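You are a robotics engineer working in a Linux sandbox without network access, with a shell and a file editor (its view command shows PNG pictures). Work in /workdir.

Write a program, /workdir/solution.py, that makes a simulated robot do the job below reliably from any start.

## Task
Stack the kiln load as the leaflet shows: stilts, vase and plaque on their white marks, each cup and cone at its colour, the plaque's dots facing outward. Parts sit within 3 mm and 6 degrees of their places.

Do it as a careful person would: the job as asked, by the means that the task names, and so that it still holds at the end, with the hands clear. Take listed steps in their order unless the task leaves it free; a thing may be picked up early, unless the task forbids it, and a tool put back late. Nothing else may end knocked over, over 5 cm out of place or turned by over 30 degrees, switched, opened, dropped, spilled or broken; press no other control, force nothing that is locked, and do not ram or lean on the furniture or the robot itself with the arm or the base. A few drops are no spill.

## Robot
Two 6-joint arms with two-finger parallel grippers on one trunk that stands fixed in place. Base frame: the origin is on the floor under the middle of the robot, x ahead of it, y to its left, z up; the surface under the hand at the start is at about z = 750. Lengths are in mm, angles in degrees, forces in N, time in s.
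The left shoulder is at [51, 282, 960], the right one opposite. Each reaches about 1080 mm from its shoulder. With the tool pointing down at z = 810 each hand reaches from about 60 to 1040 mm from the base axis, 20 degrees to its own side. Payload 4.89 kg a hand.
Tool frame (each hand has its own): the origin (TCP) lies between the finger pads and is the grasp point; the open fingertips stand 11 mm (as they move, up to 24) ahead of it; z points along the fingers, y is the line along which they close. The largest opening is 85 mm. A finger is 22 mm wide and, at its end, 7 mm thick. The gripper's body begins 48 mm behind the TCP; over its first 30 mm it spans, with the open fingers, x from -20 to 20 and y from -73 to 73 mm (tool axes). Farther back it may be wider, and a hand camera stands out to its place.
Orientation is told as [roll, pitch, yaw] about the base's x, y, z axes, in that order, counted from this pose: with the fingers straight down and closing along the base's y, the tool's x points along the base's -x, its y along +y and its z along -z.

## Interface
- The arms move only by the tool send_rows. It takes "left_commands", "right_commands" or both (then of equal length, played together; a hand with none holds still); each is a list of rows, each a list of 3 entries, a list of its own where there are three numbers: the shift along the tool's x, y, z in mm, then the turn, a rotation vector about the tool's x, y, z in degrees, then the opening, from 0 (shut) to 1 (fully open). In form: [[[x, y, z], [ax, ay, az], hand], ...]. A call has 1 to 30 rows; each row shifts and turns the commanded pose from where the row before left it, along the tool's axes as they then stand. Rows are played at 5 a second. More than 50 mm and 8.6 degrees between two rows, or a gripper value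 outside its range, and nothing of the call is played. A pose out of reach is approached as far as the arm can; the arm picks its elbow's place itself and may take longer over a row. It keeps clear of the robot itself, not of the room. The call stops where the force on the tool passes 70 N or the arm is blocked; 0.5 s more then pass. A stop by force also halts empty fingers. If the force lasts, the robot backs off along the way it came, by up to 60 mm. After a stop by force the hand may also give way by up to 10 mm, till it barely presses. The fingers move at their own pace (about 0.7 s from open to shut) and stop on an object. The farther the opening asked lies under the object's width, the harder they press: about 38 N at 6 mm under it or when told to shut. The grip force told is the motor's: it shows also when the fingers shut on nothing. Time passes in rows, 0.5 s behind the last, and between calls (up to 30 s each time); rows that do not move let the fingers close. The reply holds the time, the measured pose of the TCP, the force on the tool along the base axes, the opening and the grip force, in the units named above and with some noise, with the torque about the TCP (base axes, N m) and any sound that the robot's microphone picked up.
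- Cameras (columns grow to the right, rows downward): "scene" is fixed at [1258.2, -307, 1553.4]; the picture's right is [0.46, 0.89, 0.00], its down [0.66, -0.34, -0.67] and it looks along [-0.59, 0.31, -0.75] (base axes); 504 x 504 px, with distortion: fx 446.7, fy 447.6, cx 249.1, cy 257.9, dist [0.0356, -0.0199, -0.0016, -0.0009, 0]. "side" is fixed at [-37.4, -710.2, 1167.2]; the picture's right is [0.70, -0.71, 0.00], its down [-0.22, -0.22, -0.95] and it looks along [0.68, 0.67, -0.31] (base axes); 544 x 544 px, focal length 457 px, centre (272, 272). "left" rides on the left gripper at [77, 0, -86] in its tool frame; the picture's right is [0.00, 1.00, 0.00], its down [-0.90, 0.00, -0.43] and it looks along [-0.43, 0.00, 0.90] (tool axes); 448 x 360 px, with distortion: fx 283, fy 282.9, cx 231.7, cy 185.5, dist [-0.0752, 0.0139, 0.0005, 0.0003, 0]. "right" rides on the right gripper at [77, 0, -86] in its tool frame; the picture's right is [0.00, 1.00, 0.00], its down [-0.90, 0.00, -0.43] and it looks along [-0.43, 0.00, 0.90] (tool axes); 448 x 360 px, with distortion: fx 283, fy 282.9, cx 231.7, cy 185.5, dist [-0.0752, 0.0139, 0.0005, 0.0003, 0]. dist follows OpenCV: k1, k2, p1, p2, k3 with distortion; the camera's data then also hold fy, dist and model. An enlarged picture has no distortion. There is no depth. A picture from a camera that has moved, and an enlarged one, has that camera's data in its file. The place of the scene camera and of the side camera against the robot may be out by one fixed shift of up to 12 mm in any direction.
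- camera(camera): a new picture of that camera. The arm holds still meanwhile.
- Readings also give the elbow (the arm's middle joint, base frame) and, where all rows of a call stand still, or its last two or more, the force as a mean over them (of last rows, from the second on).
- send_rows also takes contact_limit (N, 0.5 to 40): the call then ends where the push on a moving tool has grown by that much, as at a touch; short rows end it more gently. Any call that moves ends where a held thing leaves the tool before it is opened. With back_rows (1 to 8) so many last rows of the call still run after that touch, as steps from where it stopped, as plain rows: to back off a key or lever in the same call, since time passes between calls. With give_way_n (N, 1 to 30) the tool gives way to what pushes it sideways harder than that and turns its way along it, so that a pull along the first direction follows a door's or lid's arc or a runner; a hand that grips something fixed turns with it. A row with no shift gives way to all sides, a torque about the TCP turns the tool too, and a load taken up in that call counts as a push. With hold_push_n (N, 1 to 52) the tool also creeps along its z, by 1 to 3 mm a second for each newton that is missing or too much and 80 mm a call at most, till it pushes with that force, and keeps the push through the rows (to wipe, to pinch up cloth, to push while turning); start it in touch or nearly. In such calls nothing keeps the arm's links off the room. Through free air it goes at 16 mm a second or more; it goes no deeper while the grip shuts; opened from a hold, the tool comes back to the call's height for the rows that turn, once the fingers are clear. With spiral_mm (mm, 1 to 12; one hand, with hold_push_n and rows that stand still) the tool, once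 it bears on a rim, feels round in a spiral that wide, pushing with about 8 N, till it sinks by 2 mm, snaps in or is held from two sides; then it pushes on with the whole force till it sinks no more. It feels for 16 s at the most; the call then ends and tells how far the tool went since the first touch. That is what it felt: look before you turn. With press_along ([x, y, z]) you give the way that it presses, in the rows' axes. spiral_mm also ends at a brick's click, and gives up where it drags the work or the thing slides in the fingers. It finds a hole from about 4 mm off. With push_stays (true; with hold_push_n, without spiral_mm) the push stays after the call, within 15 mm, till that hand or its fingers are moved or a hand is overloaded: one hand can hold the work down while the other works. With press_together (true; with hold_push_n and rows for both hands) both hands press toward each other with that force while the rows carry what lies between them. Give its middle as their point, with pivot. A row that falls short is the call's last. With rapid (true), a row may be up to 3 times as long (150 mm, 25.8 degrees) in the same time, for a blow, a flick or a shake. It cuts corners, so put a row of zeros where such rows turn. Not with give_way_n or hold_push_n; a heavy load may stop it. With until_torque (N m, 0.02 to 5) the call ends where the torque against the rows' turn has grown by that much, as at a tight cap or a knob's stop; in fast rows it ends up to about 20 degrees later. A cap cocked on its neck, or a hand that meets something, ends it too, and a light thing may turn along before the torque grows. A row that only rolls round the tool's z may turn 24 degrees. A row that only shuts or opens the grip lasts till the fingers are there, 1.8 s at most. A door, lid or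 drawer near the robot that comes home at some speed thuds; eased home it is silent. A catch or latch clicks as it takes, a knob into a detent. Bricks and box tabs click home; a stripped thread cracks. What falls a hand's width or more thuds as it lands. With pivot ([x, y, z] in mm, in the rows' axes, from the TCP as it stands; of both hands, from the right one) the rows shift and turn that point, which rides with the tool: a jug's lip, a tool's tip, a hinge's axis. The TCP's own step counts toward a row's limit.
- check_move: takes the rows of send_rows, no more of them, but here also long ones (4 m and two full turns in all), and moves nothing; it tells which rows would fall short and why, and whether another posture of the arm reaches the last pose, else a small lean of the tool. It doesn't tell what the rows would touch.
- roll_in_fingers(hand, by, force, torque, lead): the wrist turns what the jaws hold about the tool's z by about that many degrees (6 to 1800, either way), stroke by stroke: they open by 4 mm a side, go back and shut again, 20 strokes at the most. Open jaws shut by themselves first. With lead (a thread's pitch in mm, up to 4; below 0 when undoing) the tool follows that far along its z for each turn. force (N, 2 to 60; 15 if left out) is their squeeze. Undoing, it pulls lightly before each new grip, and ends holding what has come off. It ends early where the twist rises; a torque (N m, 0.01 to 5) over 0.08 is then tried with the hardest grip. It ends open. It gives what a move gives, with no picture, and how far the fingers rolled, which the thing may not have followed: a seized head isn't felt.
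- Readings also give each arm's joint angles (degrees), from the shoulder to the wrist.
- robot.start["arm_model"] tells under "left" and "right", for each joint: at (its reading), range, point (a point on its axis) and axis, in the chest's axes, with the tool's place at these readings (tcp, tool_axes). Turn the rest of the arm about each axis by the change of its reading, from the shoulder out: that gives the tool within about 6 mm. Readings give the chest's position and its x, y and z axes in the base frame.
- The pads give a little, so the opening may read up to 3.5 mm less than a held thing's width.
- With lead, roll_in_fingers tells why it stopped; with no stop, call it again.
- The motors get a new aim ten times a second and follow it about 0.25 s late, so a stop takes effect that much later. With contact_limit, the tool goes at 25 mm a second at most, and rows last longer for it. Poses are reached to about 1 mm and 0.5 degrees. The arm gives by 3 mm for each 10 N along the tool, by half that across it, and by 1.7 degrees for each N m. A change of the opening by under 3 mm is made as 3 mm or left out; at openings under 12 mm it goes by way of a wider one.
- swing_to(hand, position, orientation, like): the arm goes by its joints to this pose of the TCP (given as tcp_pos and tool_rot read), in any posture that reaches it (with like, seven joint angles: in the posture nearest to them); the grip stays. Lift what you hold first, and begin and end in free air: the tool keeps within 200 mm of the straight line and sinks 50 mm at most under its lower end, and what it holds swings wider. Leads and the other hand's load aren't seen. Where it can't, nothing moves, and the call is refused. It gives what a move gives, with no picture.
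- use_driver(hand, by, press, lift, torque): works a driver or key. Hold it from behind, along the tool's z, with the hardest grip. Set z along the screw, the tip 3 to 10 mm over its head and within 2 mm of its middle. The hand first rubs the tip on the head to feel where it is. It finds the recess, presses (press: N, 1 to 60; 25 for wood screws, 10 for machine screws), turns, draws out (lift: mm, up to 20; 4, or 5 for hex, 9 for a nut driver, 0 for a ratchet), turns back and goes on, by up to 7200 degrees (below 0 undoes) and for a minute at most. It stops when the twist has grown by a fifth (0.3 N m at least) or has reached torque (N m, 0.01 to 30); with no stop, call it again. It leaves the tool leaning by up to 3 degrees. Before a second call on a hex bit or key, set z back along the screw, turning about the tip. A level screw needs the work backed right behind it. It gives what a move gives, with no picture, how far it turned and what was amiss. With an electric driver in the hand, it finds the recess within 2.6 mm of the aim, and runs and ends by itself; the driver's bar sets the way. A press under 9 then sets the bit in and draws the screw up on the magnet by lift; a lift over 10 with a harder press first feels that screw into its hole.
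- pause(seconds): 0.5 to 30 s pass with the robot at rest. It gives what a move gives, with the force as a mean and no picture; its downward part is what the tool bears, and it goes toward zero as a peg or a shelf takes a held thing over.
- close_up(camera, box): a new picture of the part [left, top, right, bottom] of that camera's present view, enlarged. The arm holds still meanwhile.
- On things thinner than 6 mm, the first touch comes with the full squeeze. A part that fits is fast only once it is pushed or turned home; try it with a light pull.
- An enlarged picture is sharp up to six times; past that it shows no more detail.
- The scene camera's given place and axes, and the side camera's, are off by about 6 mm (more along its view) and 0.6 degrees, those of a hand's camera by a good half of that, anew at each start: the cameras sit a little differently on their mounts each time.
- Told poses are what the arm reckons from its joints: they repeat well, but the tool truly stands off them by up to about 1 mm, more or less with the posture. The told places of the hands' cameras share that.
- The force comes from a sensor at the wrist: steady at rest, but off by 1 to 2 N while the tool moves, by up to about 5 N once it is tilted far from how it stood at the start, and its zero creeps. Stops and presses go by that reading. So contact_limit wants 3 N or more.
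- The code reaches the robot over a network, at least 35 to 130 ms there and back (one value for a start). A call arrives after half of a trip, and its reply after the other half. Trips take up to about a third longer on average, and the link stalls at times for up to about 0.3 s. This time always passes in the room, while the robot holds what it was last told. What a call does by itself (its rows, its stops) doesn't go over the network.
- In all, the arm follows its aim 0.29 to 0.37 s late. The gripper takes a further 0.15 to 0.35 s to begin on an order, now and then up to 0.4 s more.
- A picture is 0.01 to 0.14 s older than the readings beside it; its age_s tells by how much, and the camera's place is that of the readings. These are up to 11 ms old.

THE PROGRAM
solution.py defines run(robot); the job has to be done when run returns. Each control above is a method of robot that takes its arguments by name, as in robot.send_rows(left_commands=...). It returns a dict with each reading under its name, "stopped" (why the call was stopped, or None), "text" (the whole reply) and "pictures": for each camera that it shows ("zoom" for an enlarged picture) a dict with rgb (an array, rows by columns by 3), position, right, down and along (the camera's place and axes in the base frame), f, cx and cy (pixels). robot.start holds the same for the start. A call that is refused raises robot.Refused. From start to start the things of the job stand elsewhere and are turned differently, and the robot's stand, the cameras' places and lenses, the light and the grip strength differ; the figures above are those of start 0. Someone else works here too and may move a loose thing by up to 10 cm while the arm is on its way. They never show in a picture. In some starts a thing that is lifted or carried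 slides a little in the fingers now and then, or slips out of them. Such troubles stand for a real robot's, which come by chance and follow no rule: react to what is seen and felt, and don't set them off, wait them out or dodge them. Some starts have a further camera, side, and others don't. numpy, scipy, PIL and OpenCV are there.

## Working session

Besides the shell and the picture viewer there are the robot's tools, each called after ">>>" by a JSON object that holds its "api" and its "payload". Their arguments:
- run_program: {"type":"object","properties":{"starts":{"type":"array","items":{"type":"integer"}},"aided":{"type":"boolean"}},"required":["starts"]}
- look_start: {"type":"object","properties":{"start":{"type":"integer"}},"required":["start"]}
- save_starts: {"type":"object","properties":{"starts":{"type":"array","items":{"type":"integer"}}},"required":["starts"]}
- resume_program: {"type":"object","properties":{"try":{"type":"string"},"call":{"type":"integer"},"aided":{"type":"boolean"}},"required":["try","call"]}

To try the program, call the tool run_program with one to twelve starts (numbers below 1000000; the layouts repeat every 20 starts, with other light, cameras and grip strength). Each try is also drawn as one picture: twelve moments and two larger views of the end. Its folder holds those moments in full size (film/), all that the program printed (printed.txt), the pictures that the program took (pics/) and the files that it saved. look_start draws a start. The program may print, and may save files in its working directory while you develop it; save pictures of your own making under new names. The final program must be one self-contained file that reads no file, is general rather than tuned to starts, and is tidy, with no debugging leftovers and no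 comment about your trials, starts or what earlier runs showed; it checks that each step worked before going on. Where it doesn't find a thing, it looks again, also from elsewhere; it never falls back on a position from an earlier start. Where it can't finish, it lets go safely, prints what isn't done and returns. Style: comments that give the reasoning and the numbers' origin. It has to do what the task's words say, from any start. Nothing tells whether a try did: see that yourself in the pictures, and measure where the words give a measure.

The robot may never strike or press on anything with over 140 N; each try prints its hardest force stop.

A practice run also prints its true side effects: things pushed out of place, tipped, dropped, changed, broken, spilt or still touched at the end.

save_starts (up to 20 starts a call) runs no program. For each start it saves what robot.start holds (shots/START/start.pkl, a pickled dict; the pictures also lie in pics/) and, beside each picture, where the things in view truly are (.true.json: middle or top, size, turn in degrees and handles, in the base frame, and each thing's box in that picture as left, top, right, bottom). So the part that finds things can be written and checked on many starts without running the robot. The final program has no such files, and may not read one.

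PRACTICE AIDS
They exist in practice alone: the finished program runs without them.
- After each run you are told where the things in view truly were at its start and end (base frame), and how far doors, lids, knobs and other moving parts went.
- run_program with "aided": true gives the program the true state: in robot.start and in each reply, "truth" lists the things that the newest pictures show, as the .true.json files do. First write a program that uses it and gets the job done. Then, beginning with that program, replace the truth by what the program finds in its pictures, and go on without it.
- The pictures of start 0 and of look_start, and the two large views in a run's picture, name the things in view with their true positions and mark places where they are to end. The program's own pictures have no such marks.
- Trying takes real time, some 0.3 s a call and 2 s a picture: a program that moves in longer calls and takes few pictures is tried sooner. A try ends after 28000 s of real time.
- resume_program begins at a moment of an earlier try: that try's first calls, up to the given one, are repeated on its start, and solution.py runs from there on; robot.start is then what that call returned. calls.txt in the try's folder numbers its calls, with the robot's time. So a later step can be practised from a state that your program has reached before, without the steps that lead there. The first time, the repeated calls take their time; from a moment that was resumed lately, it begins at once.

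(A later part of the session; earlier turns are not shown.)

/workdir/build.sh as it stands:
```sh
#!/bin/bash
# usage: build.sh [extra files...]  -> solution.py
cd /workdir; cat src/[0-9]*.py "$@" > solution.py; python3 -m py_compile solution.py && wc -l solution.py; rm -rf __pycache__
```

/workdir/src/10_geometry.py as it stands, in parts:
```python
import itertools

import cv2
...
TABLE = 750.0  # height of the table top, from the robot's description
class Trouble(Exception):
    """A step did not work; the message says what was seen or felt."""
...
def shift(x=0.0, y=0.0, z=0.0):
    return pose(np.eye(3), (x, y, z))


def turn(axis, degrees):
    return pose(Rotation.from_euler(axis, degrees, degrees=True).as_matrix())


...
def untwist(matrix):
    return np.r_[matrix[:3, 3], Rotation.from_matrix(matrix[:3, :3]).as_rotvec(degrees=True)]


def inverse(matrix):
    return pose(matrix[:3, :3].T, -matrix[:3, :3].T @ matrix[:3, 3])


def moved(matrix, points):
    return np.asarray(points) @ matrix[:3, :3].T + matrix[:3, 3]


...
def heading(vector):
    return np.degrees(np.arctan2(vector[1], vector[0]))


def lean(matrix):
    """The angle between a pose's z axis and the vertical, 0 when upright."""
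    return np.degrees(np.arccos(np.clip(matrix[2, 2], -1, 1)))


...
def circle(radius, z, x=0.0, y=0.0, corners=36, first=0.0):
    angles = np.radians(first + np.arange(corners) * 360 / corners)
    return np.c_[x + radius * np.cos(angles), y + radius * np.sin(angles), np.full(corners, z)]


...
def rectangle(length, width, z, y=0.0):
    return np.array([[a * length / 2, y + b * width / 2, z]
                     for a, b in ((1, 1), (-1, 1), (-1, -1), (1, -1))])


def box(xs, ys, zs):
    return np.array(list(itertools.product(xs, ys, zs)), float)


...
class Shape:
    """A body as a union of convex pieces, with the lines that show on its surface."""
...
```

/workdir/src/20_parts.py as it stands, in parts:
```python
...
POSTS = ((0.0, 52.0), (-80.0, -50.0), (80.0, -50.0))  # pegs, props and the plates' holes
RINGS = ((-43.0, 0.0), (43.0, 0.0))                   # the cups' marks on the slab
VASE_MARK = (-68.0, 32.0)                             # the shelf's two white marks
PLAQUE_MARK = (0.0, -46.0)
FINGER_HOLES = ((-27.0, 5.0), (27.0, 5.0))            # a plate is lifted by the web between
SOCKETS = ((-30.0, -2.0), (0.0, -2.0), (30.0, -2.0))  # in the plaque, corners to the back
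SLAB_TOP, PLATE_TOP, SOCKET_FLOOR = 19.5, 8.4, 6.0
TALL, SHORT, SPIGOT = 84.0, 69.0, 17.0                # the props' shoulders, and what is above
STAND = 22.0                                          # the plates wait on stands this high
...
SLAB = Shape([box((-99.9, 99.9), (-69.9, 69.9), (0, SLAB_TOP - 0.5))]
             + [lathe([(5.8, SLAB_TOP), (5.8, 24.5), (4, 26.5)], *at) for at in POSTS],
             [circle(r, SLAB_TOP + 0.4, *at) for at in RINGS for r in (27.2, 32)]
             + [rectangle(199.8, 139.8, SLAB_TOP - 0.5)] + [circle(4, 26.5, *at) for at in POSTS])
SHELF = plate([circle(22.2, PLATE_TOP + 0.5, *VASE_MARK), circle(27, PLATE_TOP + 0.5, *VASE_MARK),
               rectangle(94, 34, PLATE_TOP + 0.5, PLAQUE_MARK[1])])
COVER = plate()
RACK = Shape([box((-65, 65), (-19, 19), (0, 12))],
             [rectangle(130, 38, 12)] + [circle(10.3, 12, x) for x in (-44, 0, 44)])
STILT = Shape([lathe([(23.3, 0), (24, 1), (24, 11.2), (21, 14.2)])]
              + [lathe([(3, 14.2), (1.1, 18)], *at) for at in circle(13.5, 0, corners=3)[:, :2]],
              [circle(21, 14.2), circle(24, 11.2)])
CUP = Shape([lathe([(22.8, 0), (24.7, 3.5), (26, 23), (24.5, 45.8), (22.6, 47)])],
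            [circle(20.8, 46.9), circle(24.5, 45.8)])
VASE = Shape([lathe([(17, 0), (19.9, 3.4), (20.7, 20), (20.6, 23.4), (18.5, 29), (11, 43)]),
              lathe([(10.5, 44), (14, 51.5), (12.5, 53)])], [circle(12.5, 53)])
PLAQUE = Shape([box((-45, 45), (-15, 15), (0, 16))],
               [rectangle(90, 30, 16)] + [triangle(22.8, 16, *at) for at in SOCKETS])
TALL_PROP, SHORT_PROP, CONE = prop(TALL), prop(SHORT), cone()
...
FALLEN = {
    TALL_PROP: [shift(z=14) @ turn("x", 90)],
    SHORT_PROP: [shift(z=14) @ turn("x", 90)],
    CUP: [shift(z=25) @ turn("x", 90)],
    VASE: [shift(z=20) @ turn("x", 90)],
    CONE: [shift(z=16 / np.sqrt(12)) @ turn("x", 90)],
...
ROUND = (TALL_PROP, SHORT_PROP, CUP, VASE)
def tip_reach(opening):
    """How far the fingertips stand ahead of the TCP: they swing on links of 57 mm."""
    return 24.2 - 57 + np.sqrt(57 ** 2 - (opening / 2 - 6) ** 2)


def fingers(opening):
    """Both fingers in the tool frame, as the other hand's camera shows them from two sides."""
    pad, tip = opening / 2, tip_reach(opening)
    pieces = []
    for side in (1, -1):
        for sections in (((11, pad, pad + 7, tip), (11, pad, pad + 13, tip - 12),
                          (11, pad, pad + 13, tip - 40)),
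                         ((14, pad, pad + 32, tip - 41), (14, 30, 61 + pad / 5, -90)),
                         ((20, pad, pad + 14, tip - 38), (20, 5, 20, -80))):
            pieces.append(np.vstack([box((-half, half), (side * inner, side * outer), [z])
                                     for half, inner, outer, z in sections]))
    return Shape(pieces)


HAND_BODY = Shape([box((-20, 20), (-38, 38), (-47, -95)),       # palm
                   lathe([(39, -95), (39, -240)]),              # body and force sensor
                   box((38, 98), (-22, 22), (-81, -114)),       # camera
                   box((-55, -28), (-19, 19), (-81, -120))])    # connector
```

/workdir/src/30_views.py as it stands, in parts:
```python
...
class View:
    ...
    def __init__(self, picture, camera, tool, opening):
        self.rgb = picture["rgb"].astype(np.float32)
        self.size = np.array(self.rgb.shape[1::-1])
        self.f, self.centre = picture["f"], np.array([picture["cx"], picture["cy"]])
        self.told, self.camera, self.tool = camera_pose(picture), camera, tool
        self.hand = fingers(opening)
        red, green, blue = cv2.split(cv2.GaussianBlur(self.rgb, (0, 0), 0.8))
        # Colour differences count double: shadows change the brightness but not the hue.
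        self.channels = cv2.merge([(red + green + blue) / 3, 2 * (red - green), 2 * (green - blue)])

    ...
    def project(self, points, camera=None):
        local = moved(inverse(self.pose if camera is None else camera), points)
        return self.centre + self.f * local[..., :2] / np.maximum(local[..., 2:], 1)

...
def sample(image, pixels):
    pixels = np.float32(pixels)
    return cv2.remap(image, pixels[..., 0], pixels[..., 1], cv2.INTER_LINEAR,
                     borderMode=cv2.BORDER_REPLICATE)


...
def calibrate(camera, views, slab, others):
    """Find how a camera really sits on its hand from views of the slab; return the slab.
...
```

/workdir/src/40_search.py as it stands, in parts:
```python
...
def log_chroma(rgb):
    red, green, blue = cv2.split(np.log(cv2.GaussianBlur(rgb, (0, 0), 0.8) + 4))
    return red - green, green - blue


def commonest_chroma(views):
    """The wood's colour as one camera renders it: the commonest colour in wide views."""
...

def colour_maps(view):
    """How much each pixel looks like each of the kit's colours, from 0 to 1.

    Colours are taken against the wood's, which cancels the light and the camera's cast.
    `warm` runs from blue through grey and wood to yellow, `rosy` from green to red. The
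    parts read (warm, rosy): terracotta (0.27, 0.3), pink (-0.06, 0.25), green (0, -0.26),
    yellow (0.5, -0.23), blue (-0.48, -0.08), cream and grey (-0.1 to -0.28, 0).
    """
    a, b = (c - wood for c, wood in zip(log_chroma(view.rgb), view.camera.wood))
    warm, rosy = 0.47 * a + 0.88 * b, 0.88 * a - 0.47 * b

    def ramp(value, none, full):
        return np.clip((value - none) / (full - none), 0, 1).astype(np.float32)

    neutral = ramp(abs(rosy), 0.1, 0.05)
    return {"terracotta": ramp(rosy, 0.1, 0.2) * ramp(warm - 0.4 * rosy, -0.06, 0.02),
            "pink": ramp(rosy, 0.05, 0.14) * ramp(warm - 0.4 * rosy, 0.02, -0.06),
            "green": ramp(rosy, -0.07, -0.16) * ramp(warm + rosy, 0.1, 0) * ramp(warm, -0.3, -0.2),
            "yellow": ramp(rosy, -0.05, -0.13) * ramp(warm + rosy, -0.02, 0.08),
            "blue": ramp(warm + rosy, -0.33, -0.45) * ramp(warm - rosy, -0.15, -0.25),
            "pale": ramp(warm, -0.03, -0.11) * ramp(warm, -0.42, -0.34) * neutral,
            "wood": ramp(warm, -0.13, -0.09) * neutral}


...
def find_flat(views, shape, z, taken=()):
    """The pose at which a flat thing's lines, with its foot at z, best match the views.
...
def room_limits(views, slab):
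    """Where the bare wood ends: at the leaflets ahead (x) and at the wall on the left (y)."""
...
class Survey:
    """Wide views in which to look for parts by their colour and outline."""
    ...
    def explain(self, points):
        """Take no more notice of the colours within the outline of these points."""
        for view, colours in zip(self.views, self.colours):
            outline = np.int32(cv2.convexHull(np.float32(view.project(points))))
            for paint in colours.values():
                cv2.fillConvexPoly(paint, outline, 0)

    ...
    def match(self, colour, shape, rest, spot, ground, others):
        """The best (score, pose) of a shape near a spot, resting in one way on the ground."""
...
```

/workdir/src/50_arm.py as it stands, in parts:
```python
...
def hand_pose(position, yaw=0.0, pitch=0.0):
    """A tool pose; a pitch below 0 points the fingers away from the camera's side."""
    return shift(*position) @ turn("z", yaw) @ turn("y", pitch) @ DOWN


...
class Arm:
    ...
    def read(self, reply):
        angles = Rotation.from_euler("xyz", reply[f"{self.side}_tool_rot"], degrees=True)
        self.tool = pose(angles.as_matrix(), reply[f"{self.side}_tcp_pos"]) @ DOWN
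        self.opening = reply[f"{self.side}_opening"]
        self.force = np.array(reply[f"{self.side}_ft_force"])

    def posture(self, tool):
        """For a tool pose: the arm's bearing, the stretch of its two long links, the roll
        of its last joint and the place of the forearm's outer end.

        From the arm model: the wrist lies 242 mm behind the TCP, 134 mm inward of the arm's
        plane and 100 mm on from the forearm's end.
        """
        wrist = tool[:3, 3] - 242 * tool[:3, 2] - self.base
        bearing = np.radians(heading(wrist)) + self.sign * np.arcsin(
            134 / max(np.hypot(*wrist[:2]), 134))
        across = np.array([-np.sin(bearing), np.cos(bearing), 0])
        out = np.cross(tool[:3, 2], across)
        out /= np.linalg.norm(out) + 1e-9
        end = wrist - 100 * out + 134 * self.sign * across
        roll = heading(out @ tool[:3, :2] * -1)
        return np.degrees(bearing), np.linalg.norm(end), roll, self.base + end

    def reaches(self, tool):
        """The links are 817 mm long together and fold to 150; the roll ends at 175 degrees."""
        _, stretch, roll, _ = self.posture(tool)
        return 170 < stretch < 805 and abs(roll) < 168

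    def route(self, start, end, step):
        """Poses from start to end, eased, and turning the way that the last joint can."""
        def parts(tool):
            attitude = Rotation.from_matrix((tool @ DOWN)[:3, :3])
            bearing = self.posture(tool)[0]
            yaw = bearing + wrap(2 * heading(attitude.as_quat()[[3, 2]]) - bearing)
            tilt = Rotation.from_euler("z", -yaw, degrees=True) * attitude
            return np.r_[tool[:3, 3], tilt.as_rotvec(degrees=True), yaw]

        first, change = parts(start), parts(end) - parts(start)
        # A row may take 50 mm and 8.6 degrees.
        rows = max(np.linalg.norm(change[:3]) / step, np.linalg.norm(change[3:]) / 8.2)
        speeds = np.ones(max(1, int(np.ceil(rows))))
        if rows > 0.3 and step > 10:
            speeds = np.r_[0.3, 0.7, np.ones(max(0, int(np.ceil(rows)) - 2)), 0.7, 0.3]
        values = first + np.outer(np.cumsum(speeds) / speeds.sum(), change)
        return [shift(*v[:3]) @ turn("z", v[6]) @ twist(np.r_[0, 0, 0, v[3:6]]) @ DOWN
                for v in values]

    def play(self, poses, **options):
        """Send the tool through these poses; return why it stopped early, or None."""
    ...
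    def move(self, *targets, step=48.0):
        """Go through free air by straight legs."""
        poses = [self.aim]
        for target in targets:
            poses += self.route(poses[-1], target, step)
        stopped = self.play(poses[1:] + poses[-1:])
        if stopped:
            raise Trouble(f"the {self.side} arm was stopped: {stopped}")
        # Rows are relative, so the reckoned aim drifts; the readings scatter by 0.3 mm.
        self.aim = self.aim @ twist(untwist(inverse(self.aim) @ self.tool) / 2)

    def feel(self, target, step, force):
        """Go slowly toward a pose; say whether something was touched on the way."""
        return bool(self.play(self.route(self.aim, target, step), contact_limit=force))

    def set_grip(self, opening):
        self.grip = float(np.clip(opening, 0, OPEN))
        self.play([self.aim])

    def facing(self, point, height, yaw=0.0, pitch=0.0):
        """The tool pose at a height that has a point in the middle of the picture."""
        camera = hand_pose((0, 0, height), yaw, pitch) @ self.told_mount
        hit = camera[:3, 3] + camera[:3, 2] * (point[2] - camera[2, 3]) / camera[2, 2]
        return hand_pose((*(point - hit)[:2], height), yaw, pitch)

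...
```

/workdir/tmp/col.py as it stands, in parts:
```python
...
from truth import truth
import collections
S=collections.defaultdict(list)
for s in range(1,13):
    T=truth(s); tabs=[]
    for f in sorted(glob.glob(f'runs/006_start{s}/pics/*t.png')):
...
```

```bash
cd /workdir && cat > src/60_plan.py <<'E'

# ---------------------------------------------------------------------------------------
# Where the hand has room, and how a part can be held
# ---------------------------------------------------------------------------------------

class Obstacles:
    """Bodies as upright prisms: the hand only ever comes down on things from above."""

    def __init__(self, bodies):
        rows = []
        for shape, at in bodies:
            for piece in shape.pieces:
                points = moved(at, piece)
                centre, radius = cv2.minEnclosingCircle(np.float32(points[:, :2]))
                middle, size, angle = cv2.minAreaRect(np.float32(points[:, :2]))
                outline = ((*centre, 0, 0, 0, radius) if np.pi * radius ** 2 < np.prod(size)
                           else (*middle, np.radians(angle), size[0] / 2, size[1] / 2, 0))
                rows.append((*outline, points[:, 2].max()))
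        self.x, self.y, self.angle, self.long, self.wide, self.radius, self.top = np.array(rows).T

    def beside(self, points):
        """The level distance of each point from each prism."""
        dx, dy = points[:, :1] - self.x, points[:, 1:2] - self.y
        along = abs(dx * np.cos(self.angle) + dy * np.sin(self.angle)) - self.long
        across = abs(dy * np.cos(self.angle) - dx * np.sin(self.angle)) - self.wide
        return np.hypot(np.maximum(along, 0), np.maximum(across, 0)) - self.radius

    def gap(self, points):
        """The least level distance between these points and whatever reaches up to them."""
        if points[:, 2].min() < TABLE:
            return 0.0
        return np.where(points[:, 2:] < self.top, self.beside(points), 1000).min()

    def rise(self, points, margin):
        """How far the points have to rise to pass over all that is within a margin of them."""
        return np.where(self.beside(points) < margin, self.top - points[:, 2:], -1000).max()


@functools.cache
def skin(shape, spacing):
    """Points on a shape's edges, near enough for no part of the kit to fit between them."""
    points = []
    for piece in shape.pieces:
        for a, b in piece[ConvexHull(piece).simplices[:, [0, 1, 1, 2, 2, 0]].reshape(-1, 2)]:
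            points.append(np.linspace(a, b, 2 + int(np.linalg.norm(b - a) / spacing)))
    points = np.vstack(points)
    return points[np.unique((points / spacing).round(), axis=0, return_index=True)[1]]


def hand_points(tool, opening):
    """The hand's surface, set lower by a safe margin: 2 mm at the tips, 10 at the body."""
    local = np.vstack([skin(fingers(round(opening)), 6), skin(HAND_BODY, 12)])
    points = moved(tool, local)
    points[:, 2] -= np.clip((tip_reach(opening) - local[:, 2]) / 6, 2, 10)
    return points


def effort(arm, tool, opening, obstacles, lift):
    """How awkward a tool pose is: 0 when easy, infinite when it or the way up won't do."""
    if not (arm.reaches(tool) and arm.reaches(shift(z=lift) @ tool)):
        return np.inf
    _, stretch, roll, joints = arm.posture(tool)
    # The wrist's joints are housings of about 60 mm radius.
    gap = min(obstacles.gap(hand_points(tool, opening)), obstacles.gap(joints - (0, 0, 65)) - 70)
    if gap < 2:
        return np.inf
    return max(0, 16 - gap) ** 2 / 10 + max(0, stretch - 740) / 12 + abs(roll) / 90


# For each shape: its width between the pads, how low on it the fingertips go, how much wider
# the fingers come in, the headings of the grip, and the turn after which it looks the same.
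# A cone is gripped by a face and the opposite edge, above what goes into the socket. A plate's
# web is gripped by the pads' edges; its holes leave the fingers room from 33 to 52 mm.
Handling = collections.namedtuple("Handling", "width low spare headings period")
ANY = range(0, 360, 15)
HANDLING = {STILT: Handling(48, 3.5, 16, ANY, 120),
            CUP: Handling(50, 14, 16, ANY, 15),
            VASE: Handling(40, 6, 16, ANY, 15),
            TALL_PROP: Handling(28, TALL - 28, 16, ANY, 15),
            SHORT_PROP: Handling(28, SHORT - 28, 16, ANY, 15),
            PLAQUE: Handling(30, 3.5, 14, (0, 180), 360),
            CONE: Handling(14, 13.5, 16, range(0, 360, 60), 120),
            SHELF: Handling(33, -1, 9.5, (90, 270), 360),
            COVER: Handling(33, -1, 9.5, (90, 270), 360)}
PLATES = (SHELF, COVER)


def grasps(shape):
    """The tool poses that hold an upright shape, in its own frame, each with a penalty."""
    width, low, _, headings, _ = HANDLING[shape]
    for yaw in headings:
        centre = shift(y=FINGER_HOLES[0][1]) if shape in PLATES else np.eye(4)
        if shape is CONE:  # halfway between face and edge is 2.3 mm from the centroid
            centre = turn("z", yaw + 180 * (yaw % 120 > 0)) @ shift(y=2.3)
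            centre = shift(*centre[:3, 3])
        for pitch in (0,) if shape in PLATES else range(-30, 31, 10):
            # The tool tilts about a point 10 mm up its pads; no corner may dip below `low`.
            slope = np.radians(pitch)
            height = low + 10 * np.cos(slope) + 11 * abs(np.sin(slope))
            yield (centre @ hand_pose((0, 0, height), yaw, pitch) @ shift(z=10 - tip_reach(width)),
                   abs(pitch) / 4)
E
cat > src/70_job.py <<'E'

# ---------------------------------------------------------------------------------------
# The job
# ---------------------------------------------------------------------------------------

class Part:
    """A loose part: what it looks like, where it was last seen, and whether it is in place."""

    def __init__(self, name, shape, colour):
        self.name, self.shape, self.colour = name, shape, colour
        self.at, self.placed = None, False


class Place:
    """A place in the load, told from the slab or from the part in another place."""

    def __init__(self, shape, colour, base, position, z, depth=0.0):
        self.shape, self.colour, self.base, self.offset = shape, colour, base, shift(*position, z)
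        self.depth = depth  # how far a peg, spigot or socket rim stands above the seat
        self.part = None


class Lost(Trouble):
    """A part is not where it was last seen."""


class Job:
    def __init__(self, robot):
        self.arms = [Arm(robot, "left"), Arm(robot, "right")]
        kit = [("stilt", STILT, "pale")] * 2 + [("tall prop", TALL_PROP, "pale")] * 3
        kit += [("short prop", SHORT_PROP, "terracotta")] * 3
        kit += [(f"{colour} cup", CUP, colour) for colour in ("pink", "blue")]
        kit += [(f"{colour} cone", CONE, colour) for colour in ("yellow", "pink", "green")]
        kit += [("vase", VASE, "green"), ("plaque", PLAQUE, "terracotta"),
                ("shelf", SHELF, None), ("cover", COVER, None)]
        self.parts = [Part(*entry) for entry in kit]
        self.slab = {}       # as each arm measures it: their reckonings differ by up to 2 mm
        self.fixtures = []   # (shape, pose) of what stays where it is
        self.room = None     # where the leaflets (x) and the wall (y) begin
        self.held = None     # (arm, part, the part's pose in the tool frame)

        # The leaflet's steps 2 to 9. The colours of cups and cones are read off the marks.
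        stilts = [Place(STILT, None, None, at, SLAB_TOP) for at in RINGS]
        self.cups = [Place(CUP, None, None, at, SLAB_TOP + STILT.height) for at in RINGS]
        tall = [Place(TALL_PROP, None, None, at, SLAB_TOP, 7) for at in POSTS]
        self.shelf = Place(SHELF, None, None, (0, 0), SLAB_TOP + TALL, SPIGOT)
        vase = Place(VASE, None, self.shelf, VASE_MARK, PLATE_TOP)
        self.plaque = Place(PLAQUE, None, self.shelf, PLAQUE_MARK, PLATE_TOP)
        self.cones = [Place(CONE, None, self.plaque, at, SOCKET_FLOOR, PLAQUE.height - SOCKET_FLOOR)
                      for at in SOCKETS]
        short = [Place(SHORT_PROP, None, self.shelf, at, PLATE_TOP, SPIGOT - PLATE_TOP) for at in POSTS]
        cover = Place(COVER, None, self.shelf, (0, 0), PLATE_TOP + SHORT, SPIGOT)
        self.places = [*stilts, *self.cups, *tall, self.shelf, vase, self.plaque, *self.cones,
                       *short, cover]

    # ---- what is where ----

    def bodies(self, without=None):
        return self.fixtures + [(part.shape, part.at) for part in self.parts
                                if part.at is not None and part is not without]

    def obstacles(self, without=None):
        ahead, left = self.room
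        # The leaflets' tops are 270 mm above the table.
        room = Shape([box((ahead, 2000), (-2000, 2000), (0, TABLE + 275)),
                      box((-500, 2000), (left, 2000), (0, 3000))])
        return Obstacles(self.bodies(without) + [(room, np.eye(4))])

    def base_of(self, place, arm):
        return self.slab[arm] if place.base is None else place.base.part.at

    def ground(self, spot):
        """The height of the topmost surface on which a part can rest at a spot."""
        heights = [TABLE]
        for shape, at in self.bodies():
            top = {SLAB: SLAB_TOP, SHELF: PLATE_TOP, COVER: PLATE_TOP, RACK: RACK_FLOOR}.get(shape)
            local = moved(inverse(at), (*spot, at[2, 3]))
            if top and (abs(local[:2]) < shape.points[:, :2].max(axis=0)).all():
                heights.append(at[2, 3] + top)
        return max(heights)

    def on_table(self, spot):
        return spot[0] < self.room[0] - 5 and spot[1] < self.room[1] - 10

    # ---- looking around ----

    def park(self, arm):
        home = hand_pose((430, 380 * arm.sign, 1110), pitch=10)
        if not np.allclose(arm.aim, home, atol=2):
            self.travel(arm, home)

    def use(self, arm):
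        """One arm works at a time; the other waits in front of its own shoulder."""
        for other in self.arms:
            if other is not arm:
                self.park(other)

    def sweep(self):
        """Wide views of the whole table, from above the leaflets' tops."""
        views = []
        for arm in self.arms:
            self.use(arm)
            for x, y, pitch in ((430, 380, 10), (600, 380, 10), (750, 380, 0),
                                (750, 130, 0), (600, 130, 10), (430, 130, 10)):
                self.travel(arm, hand_pose((x, y * arm.sign, 1110), pitch=pitch))
                views.append(arm.look())
            if arm.wood is None:
                arm.wood = commonest_chroma(views[-6:])
        return views

    def set_up(self):
        """Find the slab and the room's limits, calibrate both cameras, then find the parts."""
        views = self.sweep()
        slab, _ = find_flat(views, SLAB, TABLE)
        self.room = room_limits(views, slab)
        for arm in reversed(self.arms):
            self.use(arm)
            close = []
            for height, yaw, pitch in ((1020, 0, 10), (910, 80, 5), (960, 40, -15),
                                       (910, 0, 0), (940, -40, 20), (910, -80, 5)):
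                options = (arm.facing(moved(slab, SLAB.middle), height, -yaw * arm.sign, less)
                           for less in range(pitch, -20, -5))
                self.travel(arm, next(filter(arm.reaches, options)))
                close.append(arm.look(moved(slab, SLAB.points * 1.15)))
            self.slab[arm], scatter = calibrate(arm, close, slab, [])
            print(f"{arm.side} camera calibrated; its views agree within {scatter:.1f} mm")
        slab = self.slab[arm]
        marks = [moved(slab, circle(29.5, SLAB_TOP, *at)) for at in RINGS]
        for place, colour in zip(self.cups, read_colours(close[0], marks, ("pink", "blue"))):
            place.colour = colour
        self.fixtures = [(SLAB, slab)]
        self.find_parts(views)

    def find_parts(self, views):
        """Find every part that is not yet in place."""
        loose = [part for part in self.parts if not part.placed]
        for part in loose:
            part.at = None
        self.fixtures = self.fixtures[:1]
        for part in loose:
            if part.shape in PLATES:
                at, _ = find_flat(views, part.shape, TABLE + STAND, [at for _, at in self.bodies()])
                part.at, _ = fit(views, part.shape, at, (4, 4, 0, 0, 0, 3))
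        rack, _ = find_flat(views, RACK, TABLE, [at for _, at in self.bodies()])
        self.fixtures.append((RACK, fit(views, RACK, rack, (4, 4, 0, 0, 0, 4))[0]))
        survey = Survey(views)
        for shape, at in self.bodies():
            survey.explain(moved(at, rectangle(156, 70, SLAB_TOP) if shape is SLAB else shape.points)
                           ) if shape is not RACK else None
        for rests in ("upright", "fallen"):
            sightings = []
            for shape, colour in dict.fromkeys((p.shape, p.colour) for p in loose if p.at is None):
                for rest in [np.eye(4)] if rests == "upright" else FALLEN[shape]:
                    height = 0.75 * np.ptp(moved(rest, shape.points)[:, 2])
                    spots = [spot for spot in survey.spots(colour, TABLE + height)
                             if self.on_table(spot)]
                    for spot in spots[:20 if rests == "upright" else 6]:
                        score, at = survey.match(colour, shape, rest, spot, self.ground(spot),
                                                 self.bodies())
                        sightings.append((score, shape, colour, at))
            for score, shape, colour, at in sorted(sightings, key=lambda s: -s[0]):
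                part = next((p for p in loose if (p.shape, p.colour, p.at is None)
                             == (shape, colour, True)), None)
                taken = any(np.linalg.norm(moved(at, shape.middle) - moved(p.at, p.shape.middle)) < 20
                            for p in loose if p.at is not None)
                if part and score > 0.55 and not taken:
                    part.at = at
                    survey.explain(moved(at, shape.points))
                    print(f"found {part.name} {score:.2f} at {at[:3, 3].round()} lean {lean(at):.0f}")

    # ---- moving ----

    def travel(self, arm, target):
        """Go up, across and down, as low as passes 20 mm over everything near the way."""
        top = max(arm.aim[2, 3], target[2, 3])
        ends = [shift(z=top - tool[2, 3]) @ tool for tool in (arm.aim, target)]
        if self.room is None:
            rise = max(0, TABLE + 150 - top)
        else:
            obstacles = self.obstacles(self.held and self.held[1])
            rise = 0
            for tool in arm.route(*ends, 30):
                points = hand_points(tool, max(arm.grip, arm.opening))
                if self.held and self.held[0] is arm:
                    points = np.vstack([points, moved(tool @ self.held[2], skin(self.held[1].shape, 10))])
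                rise = max(rise, min(obstacles.rise(points, 25) + 15, 300))
        legs = [arm.within_reach(shift(z=rise) @ tool) for tool in ends] + [target]
        arm.move(*legs)

    def plan(self, part, goals):
        """The easiest arm and grasp that take a part to its goal, and the part's pose there."""
        handling, obstacles = HANDLING[part.shape], self.obstacles(part)
        spins = [turn("z", angle) for angle in range(0, 360, handling.period)]
        best = (np.inf,)
        for arm, goal in goals.items():
            known = {}
            for grasp, penalty in grasps(part.shape):
                tool = part.at @ grasp
                cost = penalty + np.linalg.norm(untwist(inverse(arm.aim) @ tool)[3:]) / 120
                if cost < best[0]:
                    cost += effort(arm, tool, handling.width + handling.spare, obstacles, 110)
                for spin in spins if cost < best[0] else ():
                    there = goal @ spin @ grasp
                    key = tuple((there[:3, :3] * 50).round().ravel())
                    if key not in known:
                        known[key] = effort(arm, there, handling.width + 9, obstacles, 60)
                    if cost + known[key] < best[0]:
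                        best = cost + known[key], arm, grasp, goal @ spin
        if best[0] == np.inf:
            raise Trouble(f"no hand has room to take the {part.name} to its place")
        print(f"   plan {best[1].side} cost {best[0]:.1f} lean {180 - lean(best[2]):.0f}")
        return best[1:]

    def measure(self, arm, part, play):
        """Look closely at a resting part and note where it is."""
        margin = box(*[(-14, 14)] * 3)
        view = arm.look((moved(part.at, skin(part.shape, 12))[:, None] + margin).reshape(-1, 3))
        at, quality = fit([view], part.shape, part.at, play, self.bodies(part),
                          shift(*moved(part.at, part.shape.middle)))
        print(f"   measured {part.name} q={quality:.2f} moved {untwist(inverse(part.at) @ at).round(1)}")
        if quality < 0.3:
            raise Lost(f"the {part.name} is not where it was")
        part.at = at

    def pick(self, part, goals):
        """Take a part in hand; return the arm and the pose that the part is to have."""
        handling = HANDLING[part.shape]
        swivel = {CONE: 30, STILT: 60}.get(part.shape, 0 if part.shape in ROUND else 4)
        arm, grasp, goal = self.plan(part, goals)
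        for _ in range(4):
            self.use(arm)
            arm.grip = handling.width + handling.spare
            lift = max(45, part.shape.height - handling.low + 25)
            self.travel(arm, shift(z=lift) @ part.at @ grasp)
            self.measure(arm, part, (6, 6, 0, 0, 0, swivel))
            if part.shape is PLAQUE:
                self.face_plaque(arm, part)
            off = untwist(inverse(arm.aim) @ shift(z=lift) @ part.at @ grasp)
            if np.linalg.norm(off[:3]) < 4 and np.linalg.norm(off[3:]) < 5:
                break
            arm, grasp, goal = self.plan(part, goals)
            swivel = min(swivel, 10)
        else:
            raise Lost(f"the {part.name} is found in a new place at each look")
        arm.move(shift(z=lift - 15) @ part.at @ grasp)
        if arm.feel(part.at @ grasp, 5, 5):
            arm.move(shift(z=lift) @ arm.aim)
            raise Lost(f"the fingers met something on the way down to the {part.name}")
        arm.set_grip(handling.width - 7)
        if abs(arm.opening - handling.width + 1) > 4:
            found = arm.opening
            arm.set_grip(handling.width + handling.spare)
            arm.move(shift(z=lift) @ arm.aim)
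            raise Lost(f"the fingers closed to {found:.0f} mm at the {part.name}")
        # The fingers have centred the part between them.
        held = inverse(arm.tool) @ part.at
        held[1, 3] = inverse(grasp)[1, 3]
        self.held = arm, part, held
        print(f"   gripped opening {arm.opening} force {arm.force}")
        return arm, goal

    def face_plaque(self, arm, part):
        """The plaque's outline is the same both ways round; its sockets tell front from back."""
        view = arm.look(moved(part.at, PLAQUE.points * 1.3))
        trials = [fit([view], PLAQUE, part.at @ turn("z", yaw), (1, 1, 0, 0, 0, 1), self.bodies(part))
                  for yaw in (0, 180)]
        print("   plaque", [round(t[1], 2) for t in trials])
        part.at = max(trials, key=lambda trial: trial[1])[0]

    def look_in_hand(self):
        """Measure how the held part lies in the fingers now."""
        arm, part, held = self.held
        at = arm.tool @ held
        margin = box(*[(-10, 10)] * 3)
        view = arm.look((moved(at, skin(part.shape, 12))[:, None] + margin).reshape(-1, 3))
        at, quality = fit([view], part.shape, at, (5, 0.7, 6, 0.5, 5, 0), frame=view.tool @ shift(z=12))
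        print(f"   in hand q={quality:.2f} open {arm.opening} change",
              untwist(shift(z=-12) @ inverse(view.tool) @ at @ inverse(held) @ shift(z=12)).round(1))

    def put(self, place, part):
        """Take a part to its place and let it go there."""
        arm, goal = self.pick(part, {arm: self.base_of(place, arm) @ place.offset for arm in self.arms})
        spin = inverse(self.base_of(place, arm) @ place.offset) @ goal
        held = self.held[2]
        hover = shift(z=place.depth + 18)
        self.travel(arm, hover @ goal @ inverse(held))
        self.look_in_hand()
        base = self.base_of(place, arm)
        if part.shape not in PLATES:
            under = place.base and place.base.part
            shape = under.shape if under else SLAB
            view = arm.look(moved(base, shape.points * 1.2))
            others = [b for b in self.bodies(part) if b[0] is not shape] + [(part.shape, view.tool @ held)]
            at, quality = fit([view], shape, base, (3, 3, 0, 0, 0, 2), others)
            print(f"   base q={quality:.2f} moved {untwist(inverse(base) @ at).round(1)}")
            base = at
        goal = base @ place.offset @ spin
        tool = goal @ inverse(held)
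        arm.move(shift(z=place.depth + 6) @ tool)
        touched = arm.feel(shift(z=-4) @ tool, 1.5, 5)
        high = (arm.tool @ held)[2, 3] - goal[2, 3]
        print(f"   down touched {touched} high {high:.1f} force {arm.force} off {(arm.tool - tool)[:2, 3].round(1)}")
        if high > 3:
            down = arm.aim[2, :3] * -1
            arm.play([arm.aim] * 3, hold_push_n=10, spiral_mm=4, press_along=down.tolist())
            arm.aim = arm.tool
            high = (arm.tool @ held)[2, 3] - goal[2, 3]
            print(f"   spiral high {high:.1f} force {arm.force} off {(arm.tool - tool)[:2, 3].round(1)}")
        arm.set_grip(HANDLING[part.shape].width + 9)
        self.held, part.at = None, goal
        arm.move(shift(z=max(45, part.shape.height - HANDLING[part.shape].low + 25)) @ arm.aim)
        self.measure(arm, part, (3, 3, 0, 0, 0, 0 if part.shape in ROUND else 4))
        part.placed, place.part = True, part

    def read_dots(self):
        plaque = self.plaque.part.at
        arm = self.arms[1]
        self.use(arm)
        self.travel(arm, arm.facing(plaque[:3, 3], plaque[2, 3] + 90, heading(plaque[:3, 1]), -20))
        view = arm.look(moved(plaque, PLAQUE.points * 1.3))
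        dots = [moved(plaque @ shift(x, -15, 7) @ turn("x", 90), circle(2.5, 0)) for x, _ in SOCKETS]
        for place, colour in zip(self.cones, read_colours(view, dots, ("yellow", "pink", "green"))):
            place.colour = colour
        print("dots", [place.colour for place in self.cones])

    def run(self):
        self.set_up()
        for place in self.places:
            if place.shape is CONE and place.colour is None:
                self.read_dots()
            for _ in range(3):
                parts = [p for p in self.parts if p.shape is place.shape and not p.placed
                         and place.colour in (None, p.colour) and p.at is not None and lean(p.at) < 5]
                if not parts:
                    print("NOT FOUND")
                    break
                goal = self.base_of(place, self.arms[0]) @ place.offset
                part = min(parts, key=lambda p: np.linalg.norm((p.at - goal)[:2, 3]))
                print(part.name)
                try:
                    self.put(place, part)
                    break
                except Trouble as trouble:
                    print("TROUBLE", trouble)
                    self.held = None
                    self.find_parts(self.sweep())
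            if place.part is None and place.shape is not CONE:
                break
        for arm in self.arms:
            self.park(arm)


def run(robot):
    Job(robot).run()
E
python3 - <<'E'
s=open('src/10_geometry.py').read()
s=s.replace('import itertools\n','import collections\nimport functools\nimport itertools\n')
open('src/10_geometry.py','w').write(s)
s=open('src/20_parts.py').read()
s=s.replace('SLAB_TOP, PLATE_TOP, SOCKET_FLOOR = 19.5, 8.4, 6.0','SLAB_TOP, PLATE_TOP, SOCKET_FLOOR, RACK_FLOOR = 19.5, 8.4, 6.0, 4.0')
s=s.replace('def fingers(opening):','@functools.cache\ndef fingers(opening):')
open('src/20_parts.py','w').write(s)
s=open('src/50_arm.py').read()
s=s.replace('''of its last joint and the place of the forearm's outer end.''','''of its last joint and the places of the wrist's three joints.''')
s=s.replace('''        return np.degrees(bearing), np.linalg.norm(end), roll, self.base + end
''','''        joints = self.base + np.array([wrist, wrist - 100 * out, end])
        return np.degrees(bearing), np.linalg.norm(end), roll, joints
''')
s=s.replace('''    def route(self''','''    def within_reach(self, tool):
        """The pose drawn in toward the shoulder until the arm's links span it."""
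        inward = (self.base - tool[:3, 3])[:2]
        while self.posture(tool)[1] > 810:
            tool = shift(*5 * inward / np.linalg.norm(inward)) @ tool
        return tool

    def route(self''')
s=s.replace('''        for target in targets:
            poses += self.route(poses[-1], target, step)
''','''        for target in targets:
            if not np.allclose(poses[-1], target, atol=1e-3):
                poses += self.route(poses[-1], target, step)
''')
open('src/50_arm.py','w').write(s)
s=open('src/40_search.py').read()
s=s.replace('''def colour_maps(view):
    """How much each pixel looks like each of the kit's colours, from 0 to 1.

    Colours are taken against the wood's, which cancels the light and the camera's cast.
    `warm` runs from blue through grey and wood to yellow, `rosy` from green to red. The
    parts read (warm, rosy): terracotta (0.27, 0.3), pink (-0.06, 0.25), green (0, -0.26),
    yellow (0.5, -0.23), blue (-0.48, -0.08), cream and grey (-0.1 to -0.28, 0).
    """
    a, b = (c - wood for c, wood in zip(log_chroma(view.rgb), view.camera.wood))
    warm, rosy = 0.47 * a + 0.88 * b, 0.88 * a - 0.47 * b
''','''def tints(view):
    """Each pixel's colour against the wood's, which cancels the light and the camera's cast.

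    The first value runs from blue through grey and wood to yellow, the second from green to red.
    """
    a, b = (c - wood for c, wood in zip(log_chroma(view.rgb), view.camera.wood))
    return cv2.merge([0.47 * a + 0.88 * b, 0.88 * a - 0.47 * b])


# What the parts' colours read as; cream and grey lie between (-0.1, 0) and (-0.28, 0).
TINTS = {"terracotta": (0.27, 0.3), "pink": (-0.06, 0.25), "green": (0, -0.26),
         "yellow": (0.5, -0.23), "blue": (-0.48, -0.08)}


def read_colours(view, marks, colours):
    """Which of the marks, each given by points on it, has which of the colours."""
    seen = [np.median(sample(tints(view), view.project(mark)[None])[0], axis=0) for mark in marks]
    return min(itertools.permutations(colours),
               key=lambda order: np.sum((np.array([TINTS[c] for c in order]) - seen) ** 2))


def colour_maps(view):
    """How much each pixel looks like each colour, from 0 to 1; borders lie between the TINTS."""
    warm, rosy = cv2.split(tints(view))
''')
open('src/40_search.py','w').write(s)
s=open('src/30_views.py').read()
s=s.replace('self.hand = fingers(opening)','self.hand = fingers(round(opening))')
open('src/30_views.py','w').write(s)
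E
cat > tmp/x_dev.py <<'E'

# ---- dev logging ----
import pickle, time, sys, traceback, builtins
LOG=[]; STATE=dict(truth=[],clock=0,n=0)
_out=open('log.txt','w')
def print(*a):
    builtins.print(f"[{STATE['n']} {STATE['clock']:.0f}]",*a,file=_out,flush=True)
class Spy:
    def __init__(s,r): s._r=r; s.start=r.start; s.Refused=r.Refused; STATE['truth']=r.start.get('truth',[])
    def __getattr__(s,n):
        f=getattr(s._r,n)
        def g(**k):
            rep=f(**k); STATE['n']+=1; STATE['clock']=rep.get('clock',STATE['clock'])
            if 'truth' in rep: STATE['truth']=rep['truth']
            if rep.get('stopped') and 'contact_limit' not in k or 'sound' in rep['text'].lower() or 'spiral_mm' in k:
                print('      REPLY',n,rep.get('stopped'),{a:b for a,b in rep.items() if not a.startswith(('left_','right_','chest','pict','truth','text','clock','stopped'))},rep['text'][:200].replace('\n',' | '))
            elif rep.get('stopped'): print('      stop:',rep['stopped'])
            return rep
        return g
_look=Arm.look
def look(self,points=None):
    v=_look(self,points)
    LOG.append(dict(tag=sys._getframe(1).f_code.co_name,n=STATE['n'],side=self.side,rgb=np.uint8(v.rgb),f=v.f,c=v.centre,told=v.told,tool=v.tool,opening=self.opening,mount=self.mount,wood=self.wood,truth=STATE['truth'],fits=[]))
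    v.log=LOG[-1]
    return v
Arm.look=look
_fit=fit
NAMES={v:k for k,v in list(globals().items()) if isinstance(v,Shape)}
def fit(views,shape,guess,play,others=(),frame=None,**k):
    r=_fit(views,shape,guess,play,others,frame,**k)
    if len(views)==1 and sys._getframe(1).f_code.co_name not in('calibrate',):
        views[0].log['fits'].append(dict(shape=NAMES.get(shape),guess=guess,play=play,frame=frame,at=r[0],q=r[1],others=[(NAMES.get(s),a) for s,a in others]))
    return r
KEYS=[('stilt','stilt'),('tall','tall'),('short','short'),('cup','cup'),('cone','witness'),('vase','vase'),('plaque','plaque'),('shelf','shelf'),('cover','cover')]
def run(robot):
    np.set_printoptions(precision=1,suppress=True,linewidth=200)
    job=Job(Spy(robot)); t0=time.process_time()
    try: job.run()
    except Exception:
        print(traceback.format_exc()); builtins.print('CRASH',traceback.format_exc()[-300:])
    finally:
        for e in LOG:
            a=job.arms[e['side']=='right']; e['mount']=a.mount; e['wood']=a.wood
        pickle.dump(LOG,open('log.pkl','wb'))
        print('cpu',time.process_time()-t0)
        builtins.print('placed',sum(p.placed for p in job.parts))
E
./build.sh tmp/x_dev.py
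```

```text
1252 solution.py
```

>>> {"api": "run_program", "payload": {"starts": [0], "aided": true}}

```text
start 0: the program ran to its end; ended at 441 s after 243 calls; force stops 0; side effects: none; picture: runs/010_start0/film.png
truly, at the start (base frame, mm): tall kiln prop middle [533.0, 204.0, 801.0], turned -91.0 degrees; tall kiln prop middle [499.0, -78.0, 801.0], turned -7.0 degrees; tall kiln prop middle [574.0, 331.0, 801.0], turned 33.0 degrees; short kiln prop middle [841.0, 11.0, 793.0], turned 65.0 degrees; short kiln prop middle [518.0, -183.0, 793.0], turned -19.0 degrees; short kiln prop middle [480.0, -22.0, 793.0], turned 107.0 degrees; kiln stilt middle [543.0, 67.0, 759.0], turned 21.0 degrees; unfired pink cup middle [592.0, 403.0, 773.0], turned 108.0 degrees; kiln stilt middle [645.0, 233.0, 759.0], turned 106.0 degrees; unfired blue cup middle [759.0, 401.0, 773.0], turned -38.0 degrees; kiln shelf middle [810.0, 231.0, 776.0], turned -96.0 degrees; kiln cover middle [828.0, -263.0, 776.0], turned -87.0 degrees; unfired green vase middle [486.0, -255.0, 776.0], turned -177.0 degrees; cone plaque middle [652.0, -164.0, 758.0], turned -121.0 degrees; yellow witness cone middle [542.0, -332.0, 777.0], turned -129.0 degrees; pink witness cone middle [685.0, -273.0, 781.0], turned -88.0 degrees
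truly, at the end (base frame, mm): tall kiln prop middle [651.0, 80.0, 820.0], turned -106.0 degrees; tall kiln prop middle [752.0, -1.0, 820.0], turned 23.0 degrees; tall kiln prop middle [650.0, -80.0, 820.0], turned 48.0 degrees; short kiln prop middle [841.0, 11.0, 793.0], turned 65.0 degrees; short kiln prop middle [518.0, -183.0, 793.0], turned -19.0 degrees; short kiln prop middle [480.0, -22.0, 793.0], turned 107.0 degrees; kiln stilt middle [700.0, 44.0, 779.0], turned 55.0 degrees; unfired pink cup middle [700.0, 43.0, 811.0], turned 62.0 degrees; kiln stilt middle [701.0, -44.0, 779.0], turned 136.0 degrees; unfired blue cup middle [701.0, -44.0, 811.0], turned -69.0 degrees; kiln shelf middle [810.0, 231.0, 776.0], turned -96.0 degrees; kiln cover middle [828.0, -263.0, 776.0], turned -87.0 degrees; unfired green vase middle [486.0, -255.0, 776.0], turned -177.0 degrees; cone plaque middle [652.0, -164.0, 758.0], turned -121.0 degrees; yellow witness cone middle [542.0, -332.0, 777.0], turned -129.0 degrees; pink witness cone middle [685.0, -273.0, 781.0], turned -88.0 degrees
placed 7
```

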